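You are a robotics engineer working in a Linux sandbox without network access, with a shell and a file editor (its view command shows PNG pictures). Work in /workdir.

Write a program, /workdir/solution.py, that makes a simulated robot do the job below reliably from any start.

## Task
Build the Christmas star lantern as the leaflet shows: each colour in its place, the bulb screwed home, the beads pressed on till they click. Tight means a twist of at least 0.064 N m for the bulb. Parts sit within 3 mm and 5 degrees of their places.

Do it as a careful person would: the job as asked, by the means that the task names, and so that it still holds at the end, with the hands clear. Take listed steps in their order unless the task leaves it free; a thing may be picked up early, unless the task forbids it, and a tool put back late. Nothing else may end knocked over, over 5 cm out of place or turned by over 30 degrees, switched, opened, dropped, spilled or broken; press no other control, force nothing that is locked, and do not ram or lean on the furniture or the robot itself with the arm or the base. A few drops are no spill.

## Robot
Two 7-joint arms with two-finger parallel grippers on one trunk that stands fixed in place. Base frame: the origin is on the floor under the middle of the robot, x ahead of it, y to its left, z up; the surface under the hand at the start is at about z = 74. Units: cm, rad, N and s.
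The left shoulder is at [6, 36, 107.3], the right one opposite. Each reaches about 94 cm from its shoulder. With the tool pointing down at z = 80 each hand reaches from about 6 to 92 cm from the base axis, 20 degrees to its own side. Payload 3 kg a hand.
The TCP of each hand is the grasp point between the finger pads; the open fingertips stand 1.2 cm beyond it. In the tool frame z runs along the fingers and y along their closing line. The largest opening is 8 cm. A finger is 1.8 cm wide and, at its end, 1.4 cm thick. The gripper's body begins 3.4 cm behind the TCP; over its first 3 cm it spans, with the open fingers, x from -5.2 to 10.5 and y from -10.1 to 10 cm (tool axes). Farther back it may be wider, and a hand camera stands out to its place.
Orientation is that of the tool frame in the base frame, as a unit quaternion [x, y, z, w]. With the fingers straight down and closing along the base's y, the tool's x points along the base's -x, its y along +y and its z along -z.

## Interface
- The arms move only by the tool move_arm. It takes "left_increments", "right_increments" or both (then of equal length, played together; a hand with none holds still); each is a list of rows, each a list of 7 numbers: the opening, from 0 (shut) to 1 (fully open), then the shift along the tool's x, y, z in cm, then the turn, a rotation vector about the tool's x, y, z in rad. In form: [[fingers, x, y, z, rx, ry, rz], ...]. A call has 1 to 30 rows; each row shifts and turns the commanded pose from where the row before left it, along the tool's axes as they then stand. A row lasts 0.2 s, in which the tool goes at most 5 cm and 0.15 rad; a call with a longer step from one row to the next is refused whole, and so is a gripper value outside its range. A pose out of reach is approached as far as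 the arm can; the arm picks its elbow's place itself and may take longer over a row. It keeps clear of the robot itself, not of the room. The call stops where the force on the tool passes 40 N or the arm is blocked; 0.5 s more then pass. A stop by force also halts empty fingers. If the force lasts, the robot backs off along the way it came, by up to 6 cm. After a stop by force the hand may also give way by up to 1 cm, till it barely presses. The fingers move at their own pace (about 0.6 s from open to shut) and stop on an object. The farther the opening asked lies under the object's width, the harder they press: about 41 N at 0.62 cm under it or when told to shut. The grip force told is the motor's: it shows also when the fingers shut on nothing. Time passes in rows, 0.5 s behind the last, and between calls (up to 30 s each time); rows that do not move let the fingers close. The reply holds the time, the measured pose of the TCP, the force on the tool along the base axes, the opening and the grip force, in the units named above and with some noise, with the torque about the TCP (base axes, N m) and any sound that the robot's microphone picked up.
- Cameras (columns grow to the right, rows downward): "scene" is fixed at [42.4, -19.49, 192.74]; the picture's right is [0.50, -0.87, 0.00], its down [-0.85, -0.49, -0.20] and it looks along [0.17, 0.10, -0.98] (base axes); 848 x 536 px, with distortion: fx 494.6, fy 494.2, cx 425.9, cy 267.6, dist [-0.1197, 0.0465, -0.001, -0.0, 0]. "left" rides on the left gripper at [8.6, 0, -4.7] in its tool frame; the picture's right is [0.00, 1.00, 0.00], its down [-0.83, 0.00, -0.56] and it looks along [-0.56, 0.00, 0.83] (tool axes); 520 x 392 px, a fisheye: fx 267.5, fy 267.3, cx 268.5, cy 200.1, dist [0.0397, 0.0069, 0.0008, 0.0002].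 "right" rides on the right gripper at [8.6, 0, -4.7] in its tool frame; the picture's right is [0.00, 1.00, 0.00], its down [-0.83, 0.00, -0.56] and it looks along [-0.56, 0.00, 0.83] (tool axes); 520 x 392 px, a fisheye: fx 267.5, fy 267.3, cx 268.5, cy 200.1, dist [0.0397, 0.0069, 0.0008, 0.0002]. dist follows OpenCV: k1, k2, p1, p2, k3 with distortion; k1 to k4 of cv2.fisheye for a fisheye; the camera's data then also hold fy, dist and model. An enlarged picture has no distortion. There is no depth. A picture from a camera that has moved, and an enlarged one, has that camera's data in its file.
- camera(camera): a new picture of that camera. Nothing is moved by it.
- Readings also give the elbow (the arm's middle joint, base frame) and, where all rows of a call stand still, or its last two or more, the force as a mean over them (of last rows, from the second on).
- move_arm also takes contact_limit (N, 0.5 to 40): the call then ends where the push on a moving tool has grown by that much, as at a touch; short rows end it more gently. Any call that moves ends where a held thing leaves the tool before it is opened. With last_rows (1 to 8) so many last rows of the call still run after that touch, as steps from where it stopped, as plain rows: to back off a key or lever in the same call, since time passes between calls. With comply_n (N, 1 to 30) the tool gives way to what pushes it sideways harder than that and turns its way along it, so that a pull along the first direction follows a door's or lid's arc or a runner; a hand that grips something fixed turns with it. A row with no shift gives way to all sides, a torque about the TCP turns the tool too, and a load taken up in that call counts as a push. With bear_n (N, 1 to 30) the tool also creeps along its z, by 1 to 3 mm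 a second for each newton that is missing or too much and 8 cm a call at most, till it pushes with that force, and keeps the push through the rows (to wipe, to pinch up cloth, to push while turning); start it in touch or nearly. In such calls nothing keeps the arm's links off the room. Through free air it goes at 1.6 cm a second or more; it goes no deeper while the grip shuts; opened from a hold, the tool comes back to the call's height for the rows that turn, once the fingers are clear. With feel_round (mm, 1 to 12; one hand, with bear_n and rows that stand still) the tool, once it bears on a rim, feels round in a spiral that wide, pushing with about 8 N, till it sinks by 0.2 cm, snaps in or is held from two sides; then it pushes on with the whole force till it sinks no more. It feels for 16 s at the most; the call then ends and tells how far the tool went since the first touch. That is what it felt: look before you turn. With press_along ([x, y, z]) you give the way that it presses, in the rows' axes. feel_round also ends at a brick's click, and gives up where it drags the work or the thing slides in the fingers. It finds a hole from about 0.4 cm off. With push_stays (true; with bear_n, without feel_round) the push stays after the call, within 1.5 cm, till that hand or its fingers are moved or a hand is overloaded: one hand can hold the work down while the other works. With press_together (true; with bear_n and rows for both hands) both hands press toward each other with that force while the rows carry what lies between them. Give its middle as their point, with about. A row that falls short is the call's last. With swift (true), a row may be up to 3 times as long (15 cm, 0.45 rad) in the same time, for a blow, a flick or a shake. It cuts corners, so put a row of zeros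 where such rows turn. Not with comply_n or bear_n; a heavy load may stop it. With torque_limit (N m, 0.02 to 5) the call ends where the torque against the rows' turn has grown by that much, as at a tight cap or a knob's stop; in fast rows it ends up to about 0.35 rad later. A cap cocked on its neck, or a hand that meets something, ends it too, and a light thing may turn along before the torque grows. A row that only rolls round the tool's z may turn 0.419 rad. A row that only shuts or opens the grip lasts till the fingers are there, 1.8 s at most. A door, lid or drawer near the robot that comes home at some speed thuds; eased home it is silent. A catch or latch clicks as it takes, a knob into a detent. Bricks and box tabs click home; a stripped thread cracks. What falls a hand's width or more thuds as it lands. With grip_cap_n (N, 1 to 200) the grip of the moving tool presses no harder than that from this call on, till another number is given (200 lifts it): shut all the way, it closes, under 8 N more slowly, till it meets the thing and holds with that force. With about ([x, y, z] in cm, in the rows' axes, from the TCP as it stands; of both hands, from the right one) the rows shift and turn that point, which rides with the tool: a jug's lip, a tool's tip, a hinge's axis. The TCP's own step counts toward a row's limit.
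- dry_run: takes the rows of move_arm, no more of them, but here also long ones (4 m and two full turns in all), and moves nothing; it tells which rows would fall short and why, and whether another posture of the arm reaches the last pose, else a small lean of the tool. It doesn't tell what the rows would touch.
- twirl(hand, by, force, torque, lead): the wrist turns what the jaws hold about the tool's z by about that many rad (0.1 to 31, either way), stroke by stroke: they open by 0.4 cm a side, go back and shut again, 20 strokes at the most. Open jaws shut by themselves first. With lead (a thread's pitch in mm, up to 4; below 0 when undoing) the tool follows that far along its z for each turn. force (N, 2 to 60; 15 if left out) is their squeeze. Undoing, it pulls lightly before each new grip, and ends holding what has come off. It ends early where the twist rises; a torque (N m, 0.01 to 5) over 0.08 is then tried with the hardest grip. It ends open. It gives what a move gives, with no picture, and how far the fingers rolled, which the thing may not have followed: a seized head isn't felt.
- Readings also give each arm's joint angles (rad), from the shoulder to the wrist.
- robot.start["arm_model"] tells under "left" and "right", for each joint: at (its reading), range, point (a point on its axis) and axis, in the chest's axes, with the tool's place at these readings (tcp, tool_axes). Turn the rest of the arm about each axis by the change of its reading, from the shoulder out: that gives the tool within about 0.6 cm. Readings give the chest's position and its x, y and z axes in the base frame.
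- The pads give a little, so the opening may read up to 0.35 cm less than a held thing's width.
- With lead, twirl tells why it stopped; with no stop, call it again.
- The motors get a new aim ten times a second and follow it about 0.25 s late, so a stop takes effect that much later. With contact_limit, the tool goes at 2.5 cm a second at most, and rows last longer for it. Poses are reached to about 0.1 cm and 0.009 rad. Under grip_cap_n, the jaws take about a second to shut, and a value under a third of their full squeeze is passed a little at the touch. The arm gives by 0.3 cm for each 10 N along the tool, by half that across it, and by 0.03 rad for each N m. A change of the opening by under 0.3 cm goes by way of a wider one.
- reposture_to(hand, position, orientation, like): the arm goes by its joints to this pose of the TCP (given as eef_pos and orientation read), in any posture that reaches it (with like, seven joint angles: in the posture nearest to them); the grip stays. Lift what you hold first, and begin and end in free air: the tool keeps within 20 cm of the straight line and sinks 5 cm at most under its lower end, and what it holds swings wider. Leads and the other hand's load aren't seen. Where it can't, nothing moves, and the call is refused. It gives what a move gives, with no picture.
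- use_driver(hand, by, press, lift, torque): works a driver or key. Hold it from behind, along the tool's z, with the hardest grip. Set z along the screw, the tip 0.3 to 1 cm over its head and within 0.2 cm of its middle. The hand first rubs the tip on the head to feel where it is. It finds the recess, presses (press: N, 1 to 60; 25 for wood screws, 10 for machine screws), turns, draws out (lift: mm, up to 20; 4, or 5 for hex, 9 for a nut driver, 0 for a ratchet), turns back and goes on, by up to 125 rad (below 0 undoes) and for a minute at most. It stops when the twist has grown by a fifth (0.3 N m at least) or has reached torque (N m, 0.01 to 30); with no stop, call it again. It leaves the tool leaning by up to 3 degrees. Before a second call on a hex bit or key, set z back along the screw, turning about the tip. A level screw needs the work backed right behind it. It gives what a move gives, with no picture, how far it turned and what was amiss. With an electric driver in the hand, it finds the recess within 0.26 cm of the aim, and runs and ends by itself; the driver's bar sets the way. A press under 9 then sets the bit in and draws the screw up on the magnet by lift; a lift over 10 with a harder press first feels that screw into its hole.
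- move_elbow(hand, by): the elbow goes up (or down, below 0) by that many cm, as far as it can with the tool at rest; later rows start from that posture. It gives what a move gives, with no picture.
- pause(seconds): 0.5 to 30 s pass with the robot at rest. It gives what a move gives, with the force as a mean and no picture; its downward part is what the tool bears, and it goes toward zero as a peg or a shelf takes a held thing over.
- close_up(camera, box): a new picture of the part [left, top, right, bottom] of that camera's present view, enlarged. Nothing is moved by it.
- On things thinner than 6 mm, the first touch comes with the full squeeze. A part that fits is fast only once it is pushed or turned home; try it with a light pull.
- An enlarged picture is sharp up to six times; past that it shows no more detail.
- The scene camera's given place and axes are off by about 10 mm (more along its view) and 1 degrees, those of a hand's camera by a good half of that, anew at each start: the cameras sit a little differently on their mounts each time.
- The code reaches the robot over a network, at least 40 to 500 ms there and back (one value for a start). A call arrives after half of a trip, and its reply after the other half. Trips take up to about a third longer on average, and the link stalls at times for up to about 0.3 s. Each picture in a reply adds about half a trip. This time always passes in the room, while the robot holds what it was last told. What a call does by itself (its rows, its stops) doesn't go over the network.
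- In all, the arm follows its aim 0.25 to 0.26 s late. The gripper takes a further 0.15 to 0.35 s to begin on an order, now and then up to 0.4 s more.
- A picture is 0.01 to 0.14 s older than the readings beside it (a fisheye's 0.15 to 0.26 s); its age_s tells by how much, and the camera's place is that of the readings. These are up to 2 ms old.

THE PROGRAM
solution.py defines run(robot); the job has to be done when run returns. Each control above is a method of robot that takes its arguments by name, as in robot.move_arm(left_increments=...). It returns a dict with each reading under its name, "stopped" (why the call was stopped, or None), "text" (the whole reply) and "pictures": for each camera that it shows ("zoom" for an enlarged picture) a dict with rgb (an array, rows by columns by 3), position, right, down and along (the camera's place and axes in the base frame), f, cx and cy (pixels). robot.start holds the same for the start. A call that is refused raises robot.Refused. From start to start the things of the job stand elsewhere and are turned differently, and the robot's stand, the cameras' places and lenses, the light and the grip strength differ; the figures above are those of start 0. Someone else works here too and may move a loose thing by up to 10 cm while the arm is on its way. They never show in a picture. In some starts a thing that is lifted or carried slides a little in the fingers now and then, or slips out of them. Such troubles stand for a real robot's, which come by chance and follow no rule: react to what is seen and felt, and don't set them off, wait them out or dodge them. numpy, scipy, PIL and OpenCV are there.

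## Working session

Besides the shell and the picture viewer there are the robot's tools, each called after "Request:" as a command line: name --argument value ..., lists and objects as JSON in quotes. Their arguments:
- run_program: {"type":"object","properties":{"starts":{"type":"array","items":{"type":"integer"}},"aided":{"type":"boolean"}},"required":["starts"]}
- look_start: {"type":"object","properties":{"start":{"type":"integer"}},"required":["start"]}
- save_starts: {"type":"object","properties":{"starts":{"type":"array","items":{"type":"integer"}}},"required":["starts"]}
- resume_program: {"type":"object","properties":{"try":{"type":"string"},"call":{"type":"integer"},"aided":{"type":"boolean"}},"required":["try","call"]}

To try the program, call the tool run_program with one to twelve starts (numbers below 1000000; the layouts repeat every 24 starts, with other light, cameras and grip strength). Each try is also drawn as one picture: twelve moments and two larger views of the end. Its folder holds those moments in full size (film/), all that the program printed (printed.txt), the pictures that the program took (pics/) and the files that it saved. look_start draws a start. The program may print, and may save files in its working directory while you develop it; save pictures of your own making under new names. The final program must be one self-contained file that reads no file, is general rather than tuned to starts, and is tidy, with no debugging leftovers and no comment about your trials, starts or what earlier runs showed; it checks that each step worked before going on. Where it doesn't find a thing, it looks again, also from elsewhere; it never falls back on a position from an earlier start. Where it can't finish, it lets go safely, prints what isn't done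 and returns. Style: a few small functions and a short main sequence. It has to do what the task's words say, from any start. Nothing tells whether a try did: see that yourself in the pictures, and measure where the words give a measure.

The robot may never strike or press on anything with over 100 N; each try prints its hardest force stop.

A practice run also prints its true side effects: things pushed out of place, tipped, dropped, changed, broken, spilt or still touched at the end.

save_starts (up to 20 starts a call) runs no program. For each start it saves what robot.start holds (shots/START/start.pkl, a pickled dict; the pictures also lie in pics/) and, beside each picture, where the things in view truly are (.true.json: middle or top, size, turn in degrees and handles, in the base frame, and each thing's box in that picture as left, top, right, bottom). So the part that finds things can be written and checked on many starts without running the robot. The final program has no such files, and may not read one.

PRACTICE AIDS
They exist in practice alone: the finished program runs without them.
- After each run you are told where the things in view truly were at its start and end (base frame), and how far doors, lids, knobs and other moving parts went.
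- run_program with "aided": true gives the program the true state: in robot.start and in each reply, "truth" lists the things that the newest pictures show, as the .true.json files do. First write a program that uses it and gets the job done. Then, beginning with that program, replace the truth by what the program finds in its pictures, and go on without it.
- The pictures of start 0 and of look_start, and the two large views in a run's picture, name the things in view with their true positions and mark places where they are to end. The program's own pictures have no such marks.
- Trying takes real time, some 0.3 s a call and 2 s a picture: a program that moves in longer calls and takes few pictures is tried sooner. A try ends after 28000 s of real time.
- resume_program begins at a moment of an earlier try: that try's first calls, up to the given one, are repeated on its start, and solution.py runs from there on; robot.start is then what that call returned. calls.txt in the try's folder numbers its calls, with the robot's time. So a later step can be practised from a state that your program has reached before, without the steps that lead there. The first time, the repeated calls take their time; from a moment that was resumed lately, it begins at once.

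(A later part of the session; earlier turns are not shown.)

View /tmp/m.png

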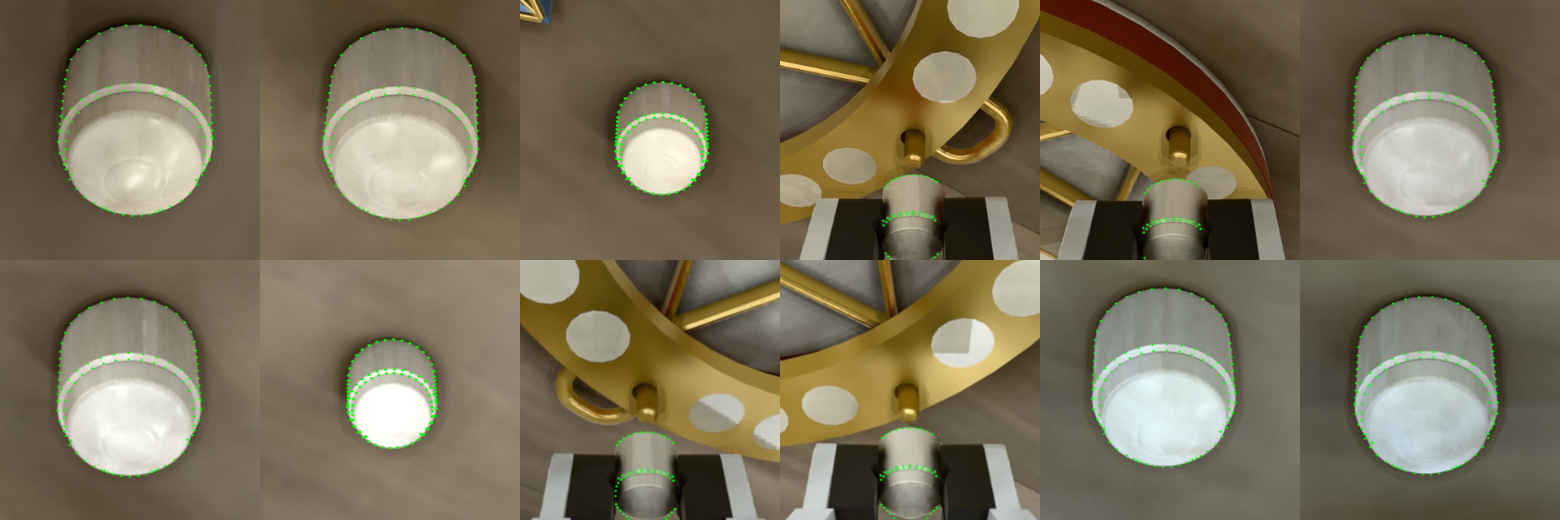

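```bash
cd /workdir; ls; ls dev runs src; wc -l src/*; cat src/a_geometry.py src/b_vision.py
```

```text
dev
pics
runs
shots
solution.py
src
start0
dev:
ba0.py
base.py
blob.py
chk.py
dims.json
dims.py
eng.py
lib.py
mk.sh
mont.py
tr.sh

runs:
003_start6
004_start6
005_start6
006_start0
006_start1
006_start12
006_start15
006_start17
006_start22
007_start21
007_start6
008_start21
009_start21
010_start21
011_start0
011_start1
011_start10
011_start12
011_start2
011_start22
011_start23
011_start4

src:
a_geometry.py
b_vision.py
c_table.py
d_hand.py
e_builder.py
f_build.py
z_dev.py
  227 src/a_geometry.py
  159 src/b_vision.py
  146 src/c_table.py
  131 src/d_hand.py
  180 src/e_builder.py
  174 src/f_build.py
  147 src/z_dev.py
 1164 total
"""Builds the star lantern: reflector, bulb, star points, fan panes, dome, hoop, beads.

Parts are spotted by colour in the hand cameras' wide pictures and then measured by fitting
edge models to close-ups.  The right hand does the building; a part that it cannot take from
straight above is first brought to a free place near it.  Lengths are in cm, angles in rad.
"""
from dataclasses import dataclass

import cv2
import numpy as np
from numpy.linalg import inv, norm
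from scipy.ndimage import gaussian_filter1d, maximum_filter
from scipy.optimize import least_squares
from scipy.spatial import ConvexHull
from scipy.spatial.transform import Rotation

PI = np.pi
FIFTH = 2 * PI / 5
UP = np.array([0., 0., 1.])


class Trouble(Exception):
    """A step did not work out."""


# ---------------------------------------------------------------- poses

def pose(place=(0, 0, 0), yaw=0., axes=None):
    T = np.eye(4)
    T[:3, :3] = Rotation.from_rotvec(yaw * UP).as_matrix() if axes is None else axes
    T[:3, 3] = place
    return T


def twist(step):
    """The pose made of a shift and a rotation vector."""
    return pose(step[:3], axes=Rotation.from_rotvec(step[3:]).as_matrix())


def untwist(T):
    return np.r_[T[:3, 3], Rotation.from_matrix(T[:3, :3]).as_rotvec()]


def apply(T, points):
    return np.asarray(points, float) @ T[:3, :3].T + T[:3, 3]


def raised(T, by):
    return pose(by * UP) @ T


def heading(T):
    return np.arctan2(T[1, 0] - T[0, 1], T[0, 0] + T[1, 1])


def tilt(T):
    return np.arccos(np.clip(T[2, 2], -1, 1))


def wrap(angle, period=2 * PI):
    return (angle + period / 2) % period - period / 2


def polar(radius, angle, z=0.):
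    radius, angle, z = np.broadcast_arrays(radius, angle, z)
    return np.stack([radius * np.cos(angle), radius * np.sin(angle), z], -1)


def circle(radius, z, centre=(0, 0), count=32):
    return polar(radius, np.arange(count) * 2 * PI / count, z) + [centre[0], centre[1], 0]


def box(xs, ys, zs):
    return np.array([[x, y, z] for x in xs for y in ys for z in zs], float)


# ---------------------------------------------------------------- shapes

def samples(start, end, spacing, wire=0.):
    """Rows of point, direction and wire radius along a line."""
    length = norm(end - start)
    count = max(1, int(length / spacing))
    return [[*(start + t * (end - start)), *((end - start) / length), wire]
            for t in (np.arange(count) + .5) / count]


class Shape:
    """What a camera sees of a thing: sharp edges, rounded bodies, and solids that hide edges."""

    def __init__(self, spacing=.25):
        self.spacing, self.edges, self.bodies, self.solids = spacing, [], [], []

    def line(self, points, closed=False, wire=0.):
        points = np.array(points, float)
        for a, b in zip(points, np.roll(points, -1, 0) if closed else points[1:]):
            self.edges += samples(a, b, self.spacing, wire)
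        return self

    def ring(self, radius, z, centre=(0, 0), count=32):
        return self.line(circle(radius, z, centre, count), closed=True)

    def solid(self, corners):
        self.solids.append(np.unique(ConvexHull(corners).equations.round(5), axis=0))
        return self

    def hollow(self, inner, outer, height):
        for k in range(24):
            self.solid([polar(r, (k + e) * PI / 12, z)
                        for r in (inner + .05, outer) for e in (0, 1) for z in (0, height)])
        return self

    def lathe(self, profile, centre=(0, 0), count=32):
        self.bodies.append(np.concatenate([circle(r, z, centre, count) for r, z in profile]))
        return self.solid(np.concatenate([circle(r, z, centre, 12) for r, z in profile]))

    def knob(self, foot, top):
        return self.lathe([(.64, foot), (.64, top - .345), (.305, top)]).ring(.305, top, count=12)


FLOOR, RIB_TOP, RIM_TOP, SOCKET_TOP, PIN_TOP, PIN_RING = .62, 1.45, 2.21, 2.27, 4.15, 11.31
HOOP_TOP = .87
FIFTHS = np.arange(5) * FIFTH


def pane_shape(wires, foot, spokes):
    top = np.c_[wires, np.full(len(wires), 1.225)]
    foot = np.c_[foot, np.zeros(len(foot))]
    shape = Shape().line(top, closed=True, wire=.05).line(foot, closed=True)
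    for corner in top[spokes]:
        shape.line([corner, corner + (1 - .7 / norm(corner[:2])) * (1.5 * UP - corner)], wire=.04)
    return shape.solid(np.r_[top, foot, [1.45 * UP]]).knob(1.4, 3.)


def point_shape():
    return pane_shape([(3.744, 0), (-1.605, 2.594), (-1.605, -2.594)],
                      [(3.87, 0), (-1.668, 2.708), (-1.668, -2.708)], [0, 1, 2])


def fan_shape():
    def sector(apex, radius, half):
        return np.r_[[[apex, 0]], polar(radius, np.linspace(-half, half, 7))[:, :2] - [7.756, 0]]
    return pane_shape(sector(-2.172, 10.371, .582), sector(-2.248, 10.41, .589), [0, 1, 3, 5, 7])


def dome_shape():
    foot, eaves, crown = polar(4.91, FIFTHS), polar(4.91, FIFTHS, 2.836), polar(1.06, FIFTHS, 6.)
    shape = Shape().line(foot, closed=True).line(eaves, closed=True, wire=.05)
    for low, high in zip(eaves, crown):
        shape.line([low, high], wire=.05)
    return shape.solid(np.r_[foot, eaves * [.99, .99, 1], crown - .05 * UP]).knob(6., 7.61)


def hoop_shape():
    shape = Shape(.8).ring(9.38, HOOP_TOP, count=96).ring(12.22, HOOP_TOP, count=96)
    for k in range(30):
        size, radius, z = (.88, 10.81, HOOP_TOP + .02) if k % 6 else (.335, PIN_RING, HOOP_TOP)
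        shape.ring(size, z, polar(radius, k * PI / 15), 12)
    return shape.hollow(9.38, 12.22, HOOP_TOP)


def bulb_shape():
    glass = [(.93, 1.22), (1.375, 2.06), (1.375, 3.17), (.93, 3.8), (.31, 4.03)]
    return Shape(.2).lathe(glass).lathe([(.6, .1), (.6, 1.22)])


def bead_shape():
    return Shape(.15).lathe([(.8, 0), (.8, 1.15)]).lathe([(.72, 1.15), (.67, 1.46), (.3, 1.71)])


def reflector_shape():
    shape = Shape().ring(2.6, 1.29, count=48).ring(2.4, 1.29, count=48).ring(1.278, .283)
    return shape.ring(2.6, 0, count=48).hollow(2.4, 2.6, 1.29)


def frame_shape(ribs=True):
    shape = Shape(.6).ring(10.5, RIM_TOP, count=96).ring(12.22, RIM_TOP, count=96)
    shape.hollow(10.5, 12.22, RIM_TOP)
    for angle in FIFTHS:
        pin = [(.297, RIM_TOP), (.297, PIN_TOP - .15), (.18, PIN_TOP)]
        shape.lathe(pin, polar(PIN_RING, angle), 16)
        tip, left, right = polar(10.52, angle), polar(5.2, angle + PI / 5), polar(5.2, angle - PI / 5)
        for a, b in ((tip, left), (right, tip), (right, left)) if ribs else ():
            along = (b - a) / norm(b - a)
            side = .14 * np.cross(UP, along)
            section = [side + FLOOR * UP, side + 1.3 * UP, RIB_TOP * UP, 1.3 * UP - side, FLOOR * UP - side]
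            shape.solid([end + corner for end in (a, b) for corner in section])
            for corner in section:
                shape.line([a + .7 * along + corner, b - .7 * along + corner])
    return shape


def loop_shape():
    side = np.array([(12.3, 1.43, 1.15), (13.85, 1.43, 1.15), (14.57, 1.1, 1.15), (14.9, .4, 1.15)])
    return Shape(.15).line(np.r_[side, side[::-1] * [1, -1, 1]], wire=.3)


@dataclass(eq=False)
class Kind:
    """A sort of thing: its size, how it is held, and how it is spotted."""
    name: str
    shape: Shape
    radius: float
    height: float
    period: float       # the turn after which it looks the same; 0 for a round thing
    width: float        # between the fingers
    hold: float         # height of the TCP over its foot
    colour: str         # it fills the ring 'core' with this colour and leaves the ring 'halo' free
    core: tuple
    halo: tuple
    level: float        # height of what shows that colour
    least: float        # the lowest score that counts as a sighting


def fan_kind(colour):
    return Kind(colour + ' fan pane', fan_shape(), 5.9, 3., 2 * PI, 1.28, 2.9, colour, (0, 2.1), (6.5, 7.5), 1.2, .75)


FRAME = Kind('frame', frame_shape(), 12.3, PIN_TOP, FIFTH, 0, 0, 'red', (10.7, 12), (13.5, 14.5), 2., .55)
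HOOP = Kind('hoop', hoop_shape(), 12.3, HOOP_TOP, FIFTH, 2.84, 1.32, 'gold', (9.7, 11.9), (13, 14), .8, .6)
DOME = Kind('dome', dome_shape(), 5., 7.6, FIFTH, 1.28, 7.45, 'pale', (0, 3.9), (7, 8), 3., .55)
GREEN, BLUE, YELLOW = fan_kind('green'), fan_kind('blue'), fan_kind('yellow')
POINT = Kind('star point', point_shape(), 3.9, 3., 2 * PI, 1.28, 2.9, 'red', (0, 1.9), (4.5, 5.2), 1.2, .6)
REFLECTOR = Kind('reflector', reflector_shape(), 2.6, 1.3, 0, 5.2, 1.85, 'grey', (1.5, 2.5), (3.6, 4.4), 1., .6)
BULB = Kind('bulb', bulb_shape(), 1.4, 4., 0, 2.76, 2.9, 'white', (0, 1.45), (2.8, 3.4), 2.7, .55)
BEAD = Kind('bead', bead_shape(), .8, 1.7, 0, 1.6, 1.6, 'white', (0, .8), (1.7, 2.3), 1.2, .45)
KINDS = [FRAME, HOOP, DOME, GREEN, BLUE, YELLOW, POINT, REFLECTOR, BULB, BEAD]
LOOP = loop_shape()


# ---------------------------------------------------------------- fitting shapes to pictures

def stated_pose(picture):
    axes = Rotation.from_matrix(np.array([picture[key] for key in ('right', 'down', 'along')]).T)
    return pose(picture['position'], axes=axes.as_matrix())


class View:
    """One picture of a hand camera; 'mount' corrects the camera's stated pose."""

    def __init__(self, picture, mount, fingers=()):
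        self.stated = stated_pose(picture)
        self.T = self.stated @ mount
        self.picture, self.rgb, self.fingers = picture, picture['rgb'], list(fingers)
        lab = cv2.cvtColor(self.rgb.astype(np.float32) / 255, cv2.COLOR_RGB2Lab)
        lab = cv2.GaussianBlur(lab * np.float32([1, 1.5, 1.5]), (0, 0), .8)
        self.slopes = cv2.Sobel(lab, -1, 1, 0) / 8, cv2.Sobel(lab, -1, 0, 1) / 8

    def project(self, points):
        return pixels(self.picture, apply(inv(self.T), points))

    def shows(self, points, margin=4):
        spots = self.project(points)
        ahead = (points - self.T[:3, 3]) @ self.T[:3, 2] > 1
        return ahead & (spots >= margin).all(-1) & (spots < np.array(self.rgb.shape[1::-1]) - margin).all(-1)


def pixels(picture, points):
    """Where points given in the camera's own frame fall in its picture."""
    flat = points[..., :2] / np.maximum(points[..., 2:], 1e-3)
    if picture.get('model') == 'fisheye':
        off = norm(flat, axis=-1, keepdims=True) + 1e-9
        angle = np.arctan(off)
        flat = flat / off * angle * np.polyval([*picture['dist'][3::-1], 1], angle ** 2)
    return flat * [picture['f'], picture.get('fy', picture['f'])] + [picture['cx'], picture['cy']]


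def hidden(points, eye, things):
    """Which points lie behind a solid of one of the things (pairs of shape and pose)."""
    behind = np.zeros(len(points), bool)
    for shape, T in things:
        local, origin = apply(inv(T), points), apply(inv(T), eye)
        for planes in shape.solids:
            near = local @ planes[:, :3].T + planes[:, 3] + .04
            far = planes[:, :3] @ origin + planes[:, 3] + .04
            cut = near / (near - far + 1e-12)
            enters, leaves = np.where(near > far, cut, 0).max(1), np.where(near > far, 1, cut).min(1)
            behind |= enters.clip(0) < leaves.clip(None, 1)
    return behind


def outline(shape, T, view, others=()):
    """The samples of the shape's edges that the view shows, in the base frame."""
    rows = list(shape.edges)
    for body in shape.bodies:
        hull = cv2.convexHull(view.project(apply(T, body)).astype(np.float32), returnPoints=False)[:, 0]
        for a, b in zip(body[hull], body[np.roll(hull, 1)]):
            rows += samples(a, b, min(shape.spacing, .25))
    rows = np.array(rows)
    rows = np.c_[apply(T, rows[:, :3]), rows[:, 3:6] @ T[:3, :3].T, rows[:, 6]]
    rows = rows[view.shows(rows[:, :3])]
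    return rows[~hidden(rows[:, :3], view.T[:3, 3], [(shape, T), *view.fingers, *others])]


def edge_strength(view, rows, span):
    """Normals of the samples in the picture, and how strong an edge lies at each step along them."""
    spots = view.project(rows[:, :3])
    along = view.project(rows[:, :3] + .01 * rows[:, 3:6]) - spots
    along /= norm(along, axis=1, keepdims=True) + 1e-12
    across = along[:, ::-1] * [-1, 1]
    wire = rows[:, 6] * view.picture['f'] / norm(rows[:, :3] - view.T[:3, 3], axis=1)
    strength = 1.
    for side in (wire, -wire):
        steps = np.arange(-span, span + 1.) + side[:, None]
        grid = spots[:, None] + steps[..., None] * across[:, None]
        taps = [(grid + k * along[:, None]).astype(np.float32) for k in (-1.5, 0, 1.5)]
        dx, dy = (sum(cv2.remap(slope, tap, None, cv2.INTER_LINEAR) for tap in taps) / 3 for slope in view.slopes)
        power = [((dx * way[:, None, :1] + dy * way[:, None, 1:]) ** 2).sum(2) for way in (across, along)]
        strength = strength * np.maximum(power[0] - 3 * power[1], 0) ** .25
    return across, strength


def edge_peaks(strength, count):
    """Offsets and weights of the strongest edges near each sample."""
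    before, at, after = strength[:, :-2], strength[:, 1:-1], strength[:, 2:]
    height = np.where((at > before) & (at >= after), at, 0)
    best = np.argsort(-height, axis=1)[:, :count]
    fine = (.5 * (before - after) / np.minimum(before - 2 * at + after, -1e-6)).clip(-.5, .5)
    offset = best - (at.shape[1] - 1) / 2 + np.take_along_axis(fine, best, 1)
    height = np.take_along_axis(height, best, 1)
    return offset, height ** 2 / (height ** 2 + 1) * np.sqrt(height / (height[:, :1] + 1e-6))


def pull_to_edges(effect, peaks, step, so_far, spread, blurs):
    """Refines a small motion, whose 'effect' on the samples is linear, till they lie on edges."""
    offset, weight = peaks
    for blur in blurs:
        near = weight * np.exp(-.5 * ((offset - (effect @ step)[:, None]) / blur) ** 2)
        total = near.sum(1)
        target, trust = (near * offset).sum(1) / (total + 1e-9), .25 * total / (total + .15) / blur ** 2
        step = np.linalg.solve((effect.T * trust) @ effect + np.diag(spread ** -2.),
                               effect.T @ (trust * target) - so_far / spread ** 2)
    match = weight * np.exp(-.5 * ((offset - (effect @ step)[:, None]) / 1.2) ** 2)
    return match.max(1).mean(), step


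def search_edges(effect, strength, spread, blur):
    """A few promising small motions out of many within the spread."""
    span = strength.shape[1] // 2
    reward = gaussian_filter1d(strength / (strength + 2), blur, axis=1)
    reward[:, [0, -1]] = 0
    tries = np.random.default_rng(0).normal(size=(2000, 6)) * spread
    index = np.rint(tries @ effect.T + span).astype(int).clip(0, 2 * span)
    return tries[np.argsort(-reward[np.arange(len(effect)), index].sum(1))[:5]]


def fit(shape, guess, view, spread, others=(), pivot=None, rounds=3):
    """The pose near the guess at which the shape's edges match the picture, and how well (0 to 1).

    'spread' tells how far the guess may be off, as shifts and turns in the pivot's frame.
    """
    pivot = pose(guess[:3, 3]) if pivot is None else pivot
    spread, moved, T, score = np.maximum(spread, 1e-5), np.zeros(6), guess, 0.
    for turn in range(rounds):
        rows = outline(shape, T, view, others)
        if len(rows) < 15:
            return T, 0.
        rows = rows[::1 + len(rows) // (300 if turn == 0 else 900)]
        spots = view.project(rows[:, :3])
        shifts = np.array([view.project(apply(pivot @ twist(1e-3 * e) @ inv(pivot), rows[:, :3])) - spots
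                           for e in np.eye(6)]) / 1e-3
        reach = np.sqrt(((shifts * spread[:, None, None]) ** 2).sum(0).mean())
        span = int(np.clip(3 * reach, 6, 90)) if turn == 0 else 7
        across, strength = edge_strength(view, rows, span)
        effect, peaks = (shifts * across).sum(2).T, edge_peaks(strength, 4 + span // 8)
        blur = max(2., span / 10)
        starts = [np.zeros(6), *(search_edges(effect, strength, spread, blur) if turn == 0 else ())]
        score, step = max((pull_to_edges(effect, peaks, start, moved, spread, np.geomspace(blur, 1, 10))
                           for start in starts), key=lambda result: result[0])
        moved += step
        T = pivot @ twist(moved) @ inv(pivot) @ guess
    return T, score


def sliding(shift, turn=0.):
    """The spread of a thing that stands on something level."""
    return np.array([shift, shift, .02, 0, 0, turn])


def fit_any_turn(kind, place, view, others=()):
    """Fits an upright thing of which only the rough place is known."""
    count = max(1, int(kind.period * kind.radius / 1.2))
    spread = sliding(.5, .5 * kind.period / count)
    tries = [fit(kind.shape, pose(place, k * kind.period / count), view, spread, others, rounds=1)
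             for k in range(count)]
    best = sorted(tries, key=lambda result: -result[1])[:6]
    return max((fit(kind.shape, T, view, spread / 3, others) for T, _ in best), key=lambda result: result[1])
```

```bash
cd /workdir; cat src/c_table.py src/d_hand.py
```

```text
# ---------------------------------------------------------------- spotting things on the table

CELL = .2
GRID = np.stack(np.meshgrid(np.arange(28, 116, CELL), np.arange(-105, 60, CELL), indexing='ij'), -1)


def cell(places):
    index = np.rint((np.asarray(places)[..., :2] - GRID[0, 0]) / CELL).astype(int)
    return tuple(np.moveaxis(index.clip(0, np.array(GRID.shape[:2]) - 1), -1, 0))


def around(place, radius):
    row, column = cell(place)
    return cv2.circle(np.zeros(GRID.shape[:2], np.uint8), (int(column), int(row)), int(radius / CELL), 1, -1) > 0


def disc(radius, inner=-1.):
    steps = np.arange(-int(radius / CELL), int(radius / CELL) + 1) * CELL
    off = np.hypot(*np.meshgrid(steps, steps))
    return ((off <= radius) & (off >= inner)).astype(np.uint8)


def morph(mask, operation, radius):
    return cv2.morphologyEx(mask.astype(np.uint8), operation, disc(radius)) > 0


def ring_mean(mask, ring):
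    kernel = disc(ring[1], ring[0]).astype(np.float32)
    return cv2.filter2D(mask.astype(np.float32), -1, kernel / kernel.sum(), borderType=cv2.BORDER_CONSTANT)


def distance_to(mask):
    return cv2.distanceTransform((~mask).astype(np.uint8), cv2.DIST_L2, 5).clip(0, 1e4) * CELL


def hull_of_largest(mask):
    count, labels, stats, _ = cv2.connectedComponentsWithStats(mask.astype(np.uint8))
    if count < 2:
        return mask
    part = (labels == 1 + stats[1:, cv2.CC_STAT_AREA].argmax()).astype(np.uint8)
    return cv2.fillConvexPoly(part, cv2.convexHull(cv2.findNonZero(part)), 1) > 0


def sort_colours(light, red, blue):
    """Masks of the colours, from log brightness and log colour ratios measured against the wood's."""
    colours = dict(red=(red > .17) & (red > -.9 * blue), green=(red < -.2) & (blue < .05),
                   blue=(blue - red > .5) & (blue > .2), yellow=(blue < -.3) & (np.abs(red - .03) < .12))
    colours = {name: morph(mask, cv2.MORPH_CLOSE, .8) for name, mask in colours.items()}
    neutral = (np.abs(red + .06) < .15) & (blue > -.1) & (blue < .33)
    white, steel = neutral & (light > .33), neutral & (blue - red > .09)
    grey = morph(white | ((blue - red > .09) & (red > -.25) & (blue - red < .6)), cv2.MORPH_CLOSE, .4)
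    return dict(colours, white=white, grey=grey, pale=white | (steel & (light > .1)),
                gold=((blue < -.12) & (np.abs(red) < .2)) | (light > .3),
                any=(np.hypot(red, blue) > .13) | (light > .33) | steel)


class TopView:
    """A wide picture laid out on the grid, with its colours sorted."""

    def __init__(self, view, level, wood):
        self.eye, self.level = view.T[:3, 3], level
        points = np.dstack([GRID, np.full(GRID.shape[:2], level + 1.2)])
        spots = view.project(points).astype(np.float32)
        rays = (points - self.eye) / norm(points - self.eye, axis=-1, keepdims=True)
        self.slant = np.arccos(-rays[..., 2])
        coarse = points[::4, ::4]
        covered = hidden(coarse.reshape(-1, 3), self.eye, view.fingers).reshape(coarse.shape[:2])
        covered = cv2.resize(covered.astype(np.float32), GRID.shape[1::-1]) > .1
        self.seen = view.shows(points) & ~covered & (self.slant < 1.1) & (rays @ view.T[:3, 2] > .58)
        rgb = cv2.remap(cv2.GaussianBlur(view.rgb.astype(np.float32), (0, 0), .7), spots, None, cv2.INTER_LINEAR)
        rgb = cv2.GaussianBlur(np.log(rgb + 8), (0, 0), .7)
        tones = np.dstack([rgb.mean(2), rgb[..., 0] - rgb[..., 1], rgb[..., 2] - rgb[..., 1]])
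        tones -= np.median(tones[self.seen & wood if (self.seen & wood).sum() > 500 else self.seen], axis=0)
        light, red, blue = tones.transpose(2, 0, 1)
        plain = self.seen & (np.hypot(red, blue) < .09) & (np.abs(light) < .4)
        weight = cv2.GaussianBlur(plain.astype(np.float32), (0, 0), 20) + .01
        light = light - cv2.GaussianBlur(light * plain, (0, 0), 20) / weight
        self.colours = {name: mask & self.seen for name, mask in sort_colours(light, red, blue).items()}
        self.bare = plain & ~self.colours['any']

    def spot(self, kind, allowed):
        """Places, with scores, where a thing of that kind seems to stand; and where one would show."""
        mask, seen = self.colours[kind.colour], ring_mean(self.seen, kind.core)
        shown = (seen > (.75 if kind.radius > 10 else .95)) & (self.slant < 1.)
        halo = self.colours['any'] if kind.colour in ('white', 'grey') else mask
        score = ring_mean(mask, kind.core) / (seen + 1e-3) - ring_mean(halo, kind.halo)
        score = cv2.GaussianBlur(score * shown * allowed, (0, 0), 1.)
        peaks = (score == maximum_filter(score, int(2 * kind.core[1] / CELL) + 5)) & (score > kind.least)
        height = self.eye[2] - self.level
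        places = self.eye[:2] + (GRID[peaks] - self.eye[:2]) * (height - kind.level) / (height - 1.2)
        return sorted(zip(places, score[peaks]), key=lambda found: -found[1]), shown


def footprint(kind, place):
    if kind is HOOP:
        return around(place, 13.2) & ~around(place, 8.5)
    return around(place, kind.core[1] + 1.3)


class Table:
    """What the wide pictures have shown of the table and of the things on it."""

    def __init__(self):
        self.level = 74.
        self.wood, self.paper, self.leaflet, self.clutter = np.zeros((4, *GRID.shape[:2]), bool)
        self.top = around((65, -20), 30)
        self.slant = np.full(GRID.shape[:2], 2.)
        self.sightings = {kind: [] for kind in KINDS}

    def note(self, views):
        tops = [TopView(view, self.level, self.top & ~self.leaflet) for view in views]
        for top in tops:
            self.wood |= morph(top.bare, cv2.MORPH_OPEN, 1.)
            self.paper |= morph(top.colours['white'], cv2.MORPH_OPEN, .6)
        self.top = hull_of_largest(morph(morph(self.wood, cv2.MORPH_CLOSE, .4), cv2.MORPH_OPEN, 1.6))
        sheet = hull_of_largest(self.paper & ~self.wood & np.maximum.accumulate(self.top))
        if sheet.any() and np.ptp(GRID[sheet], axis=0).max() > 25:
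            self.leaflet = sheet
        for top in tops:
            self.note_things(top)

    def note_things(self, top):
        fresh = top.seen & (top.slant < np.maximum(self.slant + .1, .7))
        self.slant[fresh], self.clutter[fresh] = top.slant[fresh], top.colours['any'][fresh]
        allowed = self.top & (distance_to(self.leaflet) > 1.5)
        for kind in KINDS:
            found, shown = top.spot(kind, allowed)
            judged = fresh & morph(shown, cv2.MORPH_ERODE, .8)
            new = [sighting for sighting in found if judged[cell(sighting[0])]]
            old = [sighting for sighting in self.sightings[kind] if not judged[cell(sighting[0])]]
            self.sightings[kind] = []
            for place, score in new + old:
                if allowed[cell(place)]:
                    self.sightings[kind].append((place, score))
                    allowed &= ~footprint(kind, place)

    def take_out(self, kind, place, radius):
        """Strikes the sightings near a place off the list and returns them, the nearest first."""
        def off(sighting):
            return norm(sighting[0] - place[:2])

        near = sorted((sighting for sighting in self.sightings[kind] if off(sighting) < radius), key=off)[:1]
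        self.sightings[kind] = [sighting for sighting in self.sightings[kind] if not any(sighting is n for n in near)]
        return [np.array([*spot, self.level]) for spot, _ in near]


# ---------------------------------------------------------------- the hands

DOWN = np.diag([-1., 1., -1., 1.])
BODY = np.r_[box((-3.2, 3.2), np.linspace(-10, 10, 11), [-3.4]), box((-5.2, 5.5, 8, 10.5), (-2.5, 0, 2.5), [-3.4])]
FULL_GRIP = 200


def tool_pose(place, yaw, lean=0., toward=0.):
    """Fingers down; a lean swings their tips toward the given heading."""
    return twist([*place, *polar(lean, toward - PI / 2)]) @ pose(yaw=yaw) @ DOWN


def finger_corners(width):
    half = np.r_[box((-.9, .9), (width / 2, width / 2 + 1.4), [1.2]), box((-1.2, 1.2), (width / 2, width / 2 + 3.3), [-3.4])]
    return half, half * [1, -1, 1]


class Hand:
    """An arm with its gripper and its camera."""

    def __init__(self, robot, side):
        self.robot, self.side, self.sign = robot, side, 1 if side == 'left' else -1
        self.shoulder = np.array([6, 36 * self.sign, 107.3])
        self.mount, self.opening = np.eye(4), 8.
        self.read(robot.start)
        self.aim, self.camera = self.T, inv(self.T) @ stated_pose(robot.start['pictures'][side])

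    def read(self, reply):
        place, turn, self.width = (reply[f'{self.side}_{key}'] for key in ('eef_pos', 'orientation', 'gripper_width'))
        self.reply, self.T = reply, pose(place, axes=Rotation.from_quat(turn).as_matrix())
        return reply

    def bearing(self, place):
        """Distance and heading of a place from the shoulder."""
        x, y = place[:2] - self.shoulder[:2]
        return np.hypot(x, y), np.arctan2(y, x)

    def stance(self, T):
        """Place, lean and yaw of a tool pose, the yaw unwrapped round the middle of the wrist's range."""
        yaw, middle = heading(T @ DOWN), self.bearing(T[:3, 3])[1] - self.sign * PI / 4
        return np.r_[untwist(T @ DOWN @ pose(yaw=-yaw))[:5], middle + wrap(yaw - middle)]

    def slack(self, T):
        """How much farther the arm could stretch in that pose."""
        outward = polar(1, self.bearing(T[:3, 3])[1])
        outward -= (outward @ T[:3, 2]) * T[:3, 2]
        return 71.9 - norm(T[:3, 3] - 20.7 * T[:3, 2] - 8.8 * outward / norm(outward) - self.shoulder)

    def strain(self, T):
        """How awkward a pose is: near 0 with the camera toward the shoulder, huge past the arm's limits."""
        turn = -self.sign * (self.stance(T)[5] - self.bearing(T[:3, 3])[1])
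        return .05 * (turn - .3) ** 2 + 200 * max(0, turn - 3.1, -1.55 - turn) ** 2 + 3 * max(0, 1.5 - self.slack(T)) ** 2

    def between(self, start, end, step):
        """Tool poses a row apart that lead from one pose to the other."""
        a, b = self.stance(start), self.stance(end)
        count = max(1, norm(b[:3] - a[:3]) / step, (norm(b[3:5] - a[3:5]) + abs(b[5] - a[5])) / .14)
        return [twist([*s[:5], 0]) @ pose(yaw=s[5]) @ DOWN for s in np.linspace(a, b, int(np.ceil(count)) + 1)[1:]]

    def play(self, steps, **options):
        """Sends rows to the arm; returns why it stopped, if it did."""
        rows = [[self.opening / 8, *map(float, step)] for step in steps]
        for first in range(0, len(rows), 30):
            reply = self.robot.move_arm(**{self.side + '_increments': rows[first:first + 30]}, **options)
            if self.read(reply)['stopped']:
                self.aim = self.T
                return reply['stopped']

    def steps(self, targets, step):
        steps = []
        for target in targets:
            for T in self.between(self.aim, target, step):
                steps.append(untwist(inv(self.aim) @ T))
                self.aim = T
        return steps

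    def move(self, *targets, step=4., rest=2):
        stopped = self.play(self.steps(targets, step) + [np.zeros(6)] * rest)
        if stopped or norm(self.T[:3, 3] - self.aim[:3, 3]) > 1.:
            self.aim = self.T
            raise Trouble(f'the {self.side} arm did not get there: {stopped or "out of reach"}')

    def feel(self, target, force, step=.15):
        """Goes slowly to a pose; tells whether it met something on the way."""
        return bool(self.play(self.steps([target], step) + [np.zeros(6)], contact_limit=force))

    def settle(self, target, points):
        """Corrects the aim till the points that ride with the tool stand where they would at the target."""
        for _ in range(3):
            off = apply(target, points) - apply(self.T, points)
            if norm(off[:, :2], axis=1).max() < .06:
                break
            self.move(pose(.7 * off.mean(0)) @ self.aim, rest=1)

    def search(self, force, width):
        """Bears down and feels round for the way in."""
        self.play([np.zeros(6)] * 2, bear_n=force, feel_round=width)
        self.aim = self.T

    def grip(self, opening, force=FULL_GRIP):
        self.opening = float(np.clip(opening, 0, 8))
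        self.play([np.zeros(6)], grip_cap_n=force)

    def holds(self, kind):
        return self.opening == 0 and kind.width - .5 < self.width < kind.width + .25

    def view(self, picture):
        self.T = stated_pose(picture) @ inv(self.camera)
        shape = Shape().solid(box((-3, 3), (-11, 11), (-3.2, -9)))
        for corners in finger_corners(self.width):
            shape.solid(corners + .12 * np.sign(corners - corners.mean(0)))
        return View(picture, self.mount, [(shape, self.T)])

    def look(self):
        return self.view(self.robot.camera(camera=self.side)['pictures'][self.side])

    def close_up(self, points):
        """An enlarged picture that takes in the points."""
        lens = self.robot.start['pictures'][self.side]
        spots, size = pixels(lens, apply(inv(self.T @ self.camera @ self.mount), points)), np.array(lens['rgb'].shape[1::-1])
        span = np.clip(np.ptp(spots, axis=0).max(), 90, 340)
        corner = ((spots.min(0) + spots.max(0) - span) / 2).clip(0, size - span)
        reply = self.robot.close_up(camera=self.side, box=[int(n) for n in (*corner, *(corner + span))])
        return self.view(reply['pictures']['zoom'])

    def lookout(self, place, z, back=8.):
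        """An upright pose at height z with the place well in view."""
        distance, yaw = self.bearing(place)
        return tool_pose(polar(min(distance - back, 73), yaw, z) + self.shoulder * [1, 1, 0], yaw)
```

```bash
cd /workdir; cat src/e_builder.py
```

```text
# ---------------------------------------------------------------- looking and getting about

SURVEY = [('right', 48, -30), ('right', 64, -35), ('right', 48, -62), ('left', 48, 0), ('left', 66, 14), ('left', 48, 27)]
SECOND_SURVEY = [('right', 40, -12), ('right', 62, -14), ('right', 62, -60), ('right', 42, -75),
                 ('left', 62, 0), ('left', 64, 34), ('left', 40, 18)]
PARKING = {'left': (36, 50), 'right': (44, -56)}
HIGH, DOME_TOP, CLUTTER_TOP, LEAFLET_TOP = 34., 8.3, 4.3, 29.
MOUNT_SPREAD = np.array([.6, .6, 1., .012, .012, .012])
GOOD_FIT = .55


def cylinder(place, radius, height):
    return np.r_[circle(radius, 0, count=12), circle(radius, height, count=12)] + place


def fit_mounts(sights):
    """The frame's pose and the cameras' mounts that agree best with fits (hand, view, pose) of the frame."""
    marks = np.r_[circle(PIN_RING, RIM_TOP, count=10), circle(5, 1, count=5), circle(PIN_RING, PIN_TOP, count=5)]

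    def misfit(x):
        mounts = {'left': twist(x[4:10]), 'right': twist(x[10:])}
        offsets = [pixels(view.picture, apply(inv(view.stated @ mounts[hand.side]) @ pose(x[:3], x[3]), marks))
                   - view.project(apply(T, marks)) for hand, view, T in sights]
        return np.r_[np.ravel(offsets), .3 * x[4:] / np.tile(MOUNT_SPREAD, 2)]

    first = sights[0][2]
    best = least_squares(misfit, np.r_[first[:3, 3], heading(first), np.zeros(12)], x_scale='jac')
    if np.sqrt(np.mean(best.fun ** 2)) > .7:
        raise Trouble('the views of the frame disagree')
    return pose(best.x[:3], best.x[3]), twist(best.x[4:10]), twist(best.x[10:])


def turn_to_loop(frame, views):
    """The frame's pose, turned by fifths so that its x axis points at the hanging loop."""
    def match(T, view):
        rows = outline(LOOP, T, view, [(FRAME.shape, frame)])
        strength = edge_strength(view, rows, 2)[1].max(1) if len(rows) > 15 else np.zeros(1)
        return np.mean(strength / (strength + 3))

    scores = [np.mean([match(frame @ pose(yaw=turn), view) for view in views]) for turn in FIFTHS]
    if max(scores) < sorted(scores)[-2] + .12:
        raise Trouble('the loop of the frame was not made out')
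    return frame @ pose(yaw=FIFTHS[np.argmax(scores)])


class Bench:
    """The robot at its table: it knows where things are and gets the hands about among them."""

    def __init__(self, robot):
        self.robot, self.table = robot, Table()
        self.left, self.right = Hand(robot, 'left'), Hand(robot, 'right')
        self.frame, self.built, self.surveys = None, [], 0

    def lantern(self):
        """Shapes and poses of what is built so far."""
        return [(kind.shape, self.frame @ seat) for kind, seat in self.built]

    def domes(self):
        if any(kind is DOME for kind, _ in self.built):
            return [self.frame[:2, 3]]
        return [place for place, _ in self.table.sightings[DOME]]

    def obstacles(self, spare=None):
        """Pairs of a map of signed distances and a height; clutter counts only if a region is spared."""
        masks = [(self.table.leaflet, LEAFLET_TOP), *((around(place, 1.), DOME_TOP) for place in self.domes())]
        if spare is not None:
            masks.append((morph(self.table.clutter & self.table.top, cv2.MORPH_OPEN, .4) & ~spare, CLUTTER_TOP))
        return [(distance_to(mask) - distance_to(~mask), self.table.level + top) for mask, top in masks if mask.any()]

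    @staticmethod
    def room(points, obstacles):
        return min([field[cell(points[points[:, 2] < top])].min(initial=99.) for field, top in obstacles], default=99.)

    def cost(self, hand, T, opening, obstacles):
        points = apply(T, np.concatenate([BODY, *finger_corners(opening)]))
        return hand.strain(T) + sum(max(0, 2.5 - self.room(points, [obstacle])) ** 2 for obstacle in obstacles)

    def route(self, hand, start, end, load):
        """Waypoints between two poses that keep the hand, and the points of its load, off the leaflet."""
        leaflet, points = self.obstacles()[:int(self.table.leaflet.any())], np.r_[BODY, load]
        need = min(3., *(self.room(apply(T, points), leaflet) for T in (start, end))) - .3

        def shortfall(way):
            path = [T for a, b in zip(way, way[1:]) for T in hand.between(a, b, 2.)]
            return max(0, need - min(self.room(apply(T, points), leaflet) for T in path))

        def drawn_back(T, x):
            return pose((min(0, x - T[0, 3]), 0, 0)) @ T

        ways = [[start, end]] + [[start, drawn_back(start, x), drawn_back(end, x), end] for x in range(80, 45, -5)]
        return min(ways, key=shortfall)

    def travel(self, hand, goal, kind=None, held=None):
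        """Up, across and down to a pose, as low as the things on the way allow."""
        load = np.concatenate(finger_corners(hand.opening))
        if kind:
            load = np.r_[load, apply(held, circle(kind.radius, 0))]
        way = self.route(hand, hand.aim, goal, load)
        swept = np.concatenate([apply(T, load)[:, :2] for a, b in zip(way, way[1:]) for T in hand.between(a, b, 2.)])
        near_dome = kind is not DOME and any(norm(swept - place, axis=1).min() < 8 for place in self.domes())
        floor = self.table.level + 1. + (DOME_TOP if near_dome or not kind else CLUTTER_TOP)
        way = [raised(T, max(0, floor - apply(T, load)[:, 2].min())) for T in way]
        hand.move(*way, goal, step=3. if kind else 4.5)

    def use(self, hand):
        """Parks the other hand, so that this one has the table to itself."""
        other = self.left if hand is self.right else self.right
        place = np.array([*PARKING[other.side], self.table.level + HIGH])
        if norm(other.aim[:3, 3] - place) > 1:
            self.travel(other, tool_pose(place, other.bearing(place)[1]))
        return hand

    def survey(self):
        """Looks over the whole table, each time from other places than the time before."""
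        views = []
        for side, x, y in (SURVEY, SECOND_SURVEY)[self.surveys % 2]:
            hand = self.use(getattr(self, side))
            self.travel(hand, tool_pose((x, y, self.table.level + HIGH), 0))
            views.append(hand.look())
        self.surveys += 1
        self.table.slant[:] = 2.
        self.table.note(views)

    def sighting(self, kind):
        """The likeliest place of a thing of that kind."""
        for _ in range(2):
            if not self.table.sightings[kind]:
                self.survey()
        if not self.table.sightings[kind]:
            raise Trouble(f'no {kind.name} in sight')
        return np.array([*max(self.table.sightings[kind], key=lambda found: found[1])[0], self.table.level])

    def frame_view(self, hand, place, turn=0., lean=-.35, distance=28.):
        """A close-up of the whole frame."""
        yaw = hand.bearing(place)[1] + turn
        T = tool_pose((0, 0, 0), yaw, lean, yaw)
        self.travel(hand, pose(place - apply(T @ hand.camera, distance * UP)) @ T)
        return hand.close_up(cylinder(place, 14.5, 2))

    def calibrate(self):
        """Finds the frame, and from several views of it how the cameras sit on the hands."""
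        place, sights = self.sighting(FRAME), []
        for hand, angle in ((self.left, None), (self.right, (-1.1, .1, 31)), (self.right, (1.3, 0, 31)), (self.right, ())):
            self.use(hand)
            if angle is None:
                self.travel(hand, hand.lookout(place, self.table.level + 26, 13))
            view = hand.close_up(cylinder(place, 15.5, 2)) if angle is None else self.frame_view(hand, place, *angle)
            T = fit_any_turn(FRAME, place, view)[0]
            if sights:
                T = T @ pose(yaw=FIFTH * round((heading(sights[0][2]) - heading(T)) / FIFTH))
            T, score = fit(FRAME.shape, T, view, np.array([.5, .5, .8, .02, .02, .02]), rounds=4)
            if score < GOOD_FIT:
                self.table.sightings[FRAME] = []
                raise Trouble('the frame was not made out')
            sights.append((hand, view, T))
        frame, self.left.mount, self.right.mount = fit_mounts(sights)
        self.table.level = frame[2, 3]
        self.frame = turn_to_loop(frame, [View(view.picture, hand.mount, view.fingers) for hand, view, _ in sights])

    def hand_for(self, place):
        right, left = self.right.bearing(place)[0], self.left.bearing(place)[0]
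        return self.right if right < max(77.5, left) else self.left

    def find(self, kind):
        """Goes and measures a loose thing of that kind; returns the hand that is over it and its pose."""
        for _ in range(8):
            place = self.sighting(kind)
            hand = self.use(self.hand_for(place))
            obstacles = self.obstacles()
            poses = [hand.lookout(place, self.table.level + 18 + kind.radius, back) for back in (6, 9, 12, 15)]
            self.travel(hand, min(poses, key=lambda T: round(self.cost(hand, T, 8, obstacles), 1)))
            self.table.note([hand.look()])
            for near in self.table.take_out(kind, place, 4.)[:1]:
                view = hand.close_up(cylinder(near, kind.radius + 1.2, kind.height))
                T, score = fit_any_turn(kind, near, view)
                if score > GOOD_FIT:
                    return hand, T
        raise Trouble(f'no {kind.name} was made out')
```

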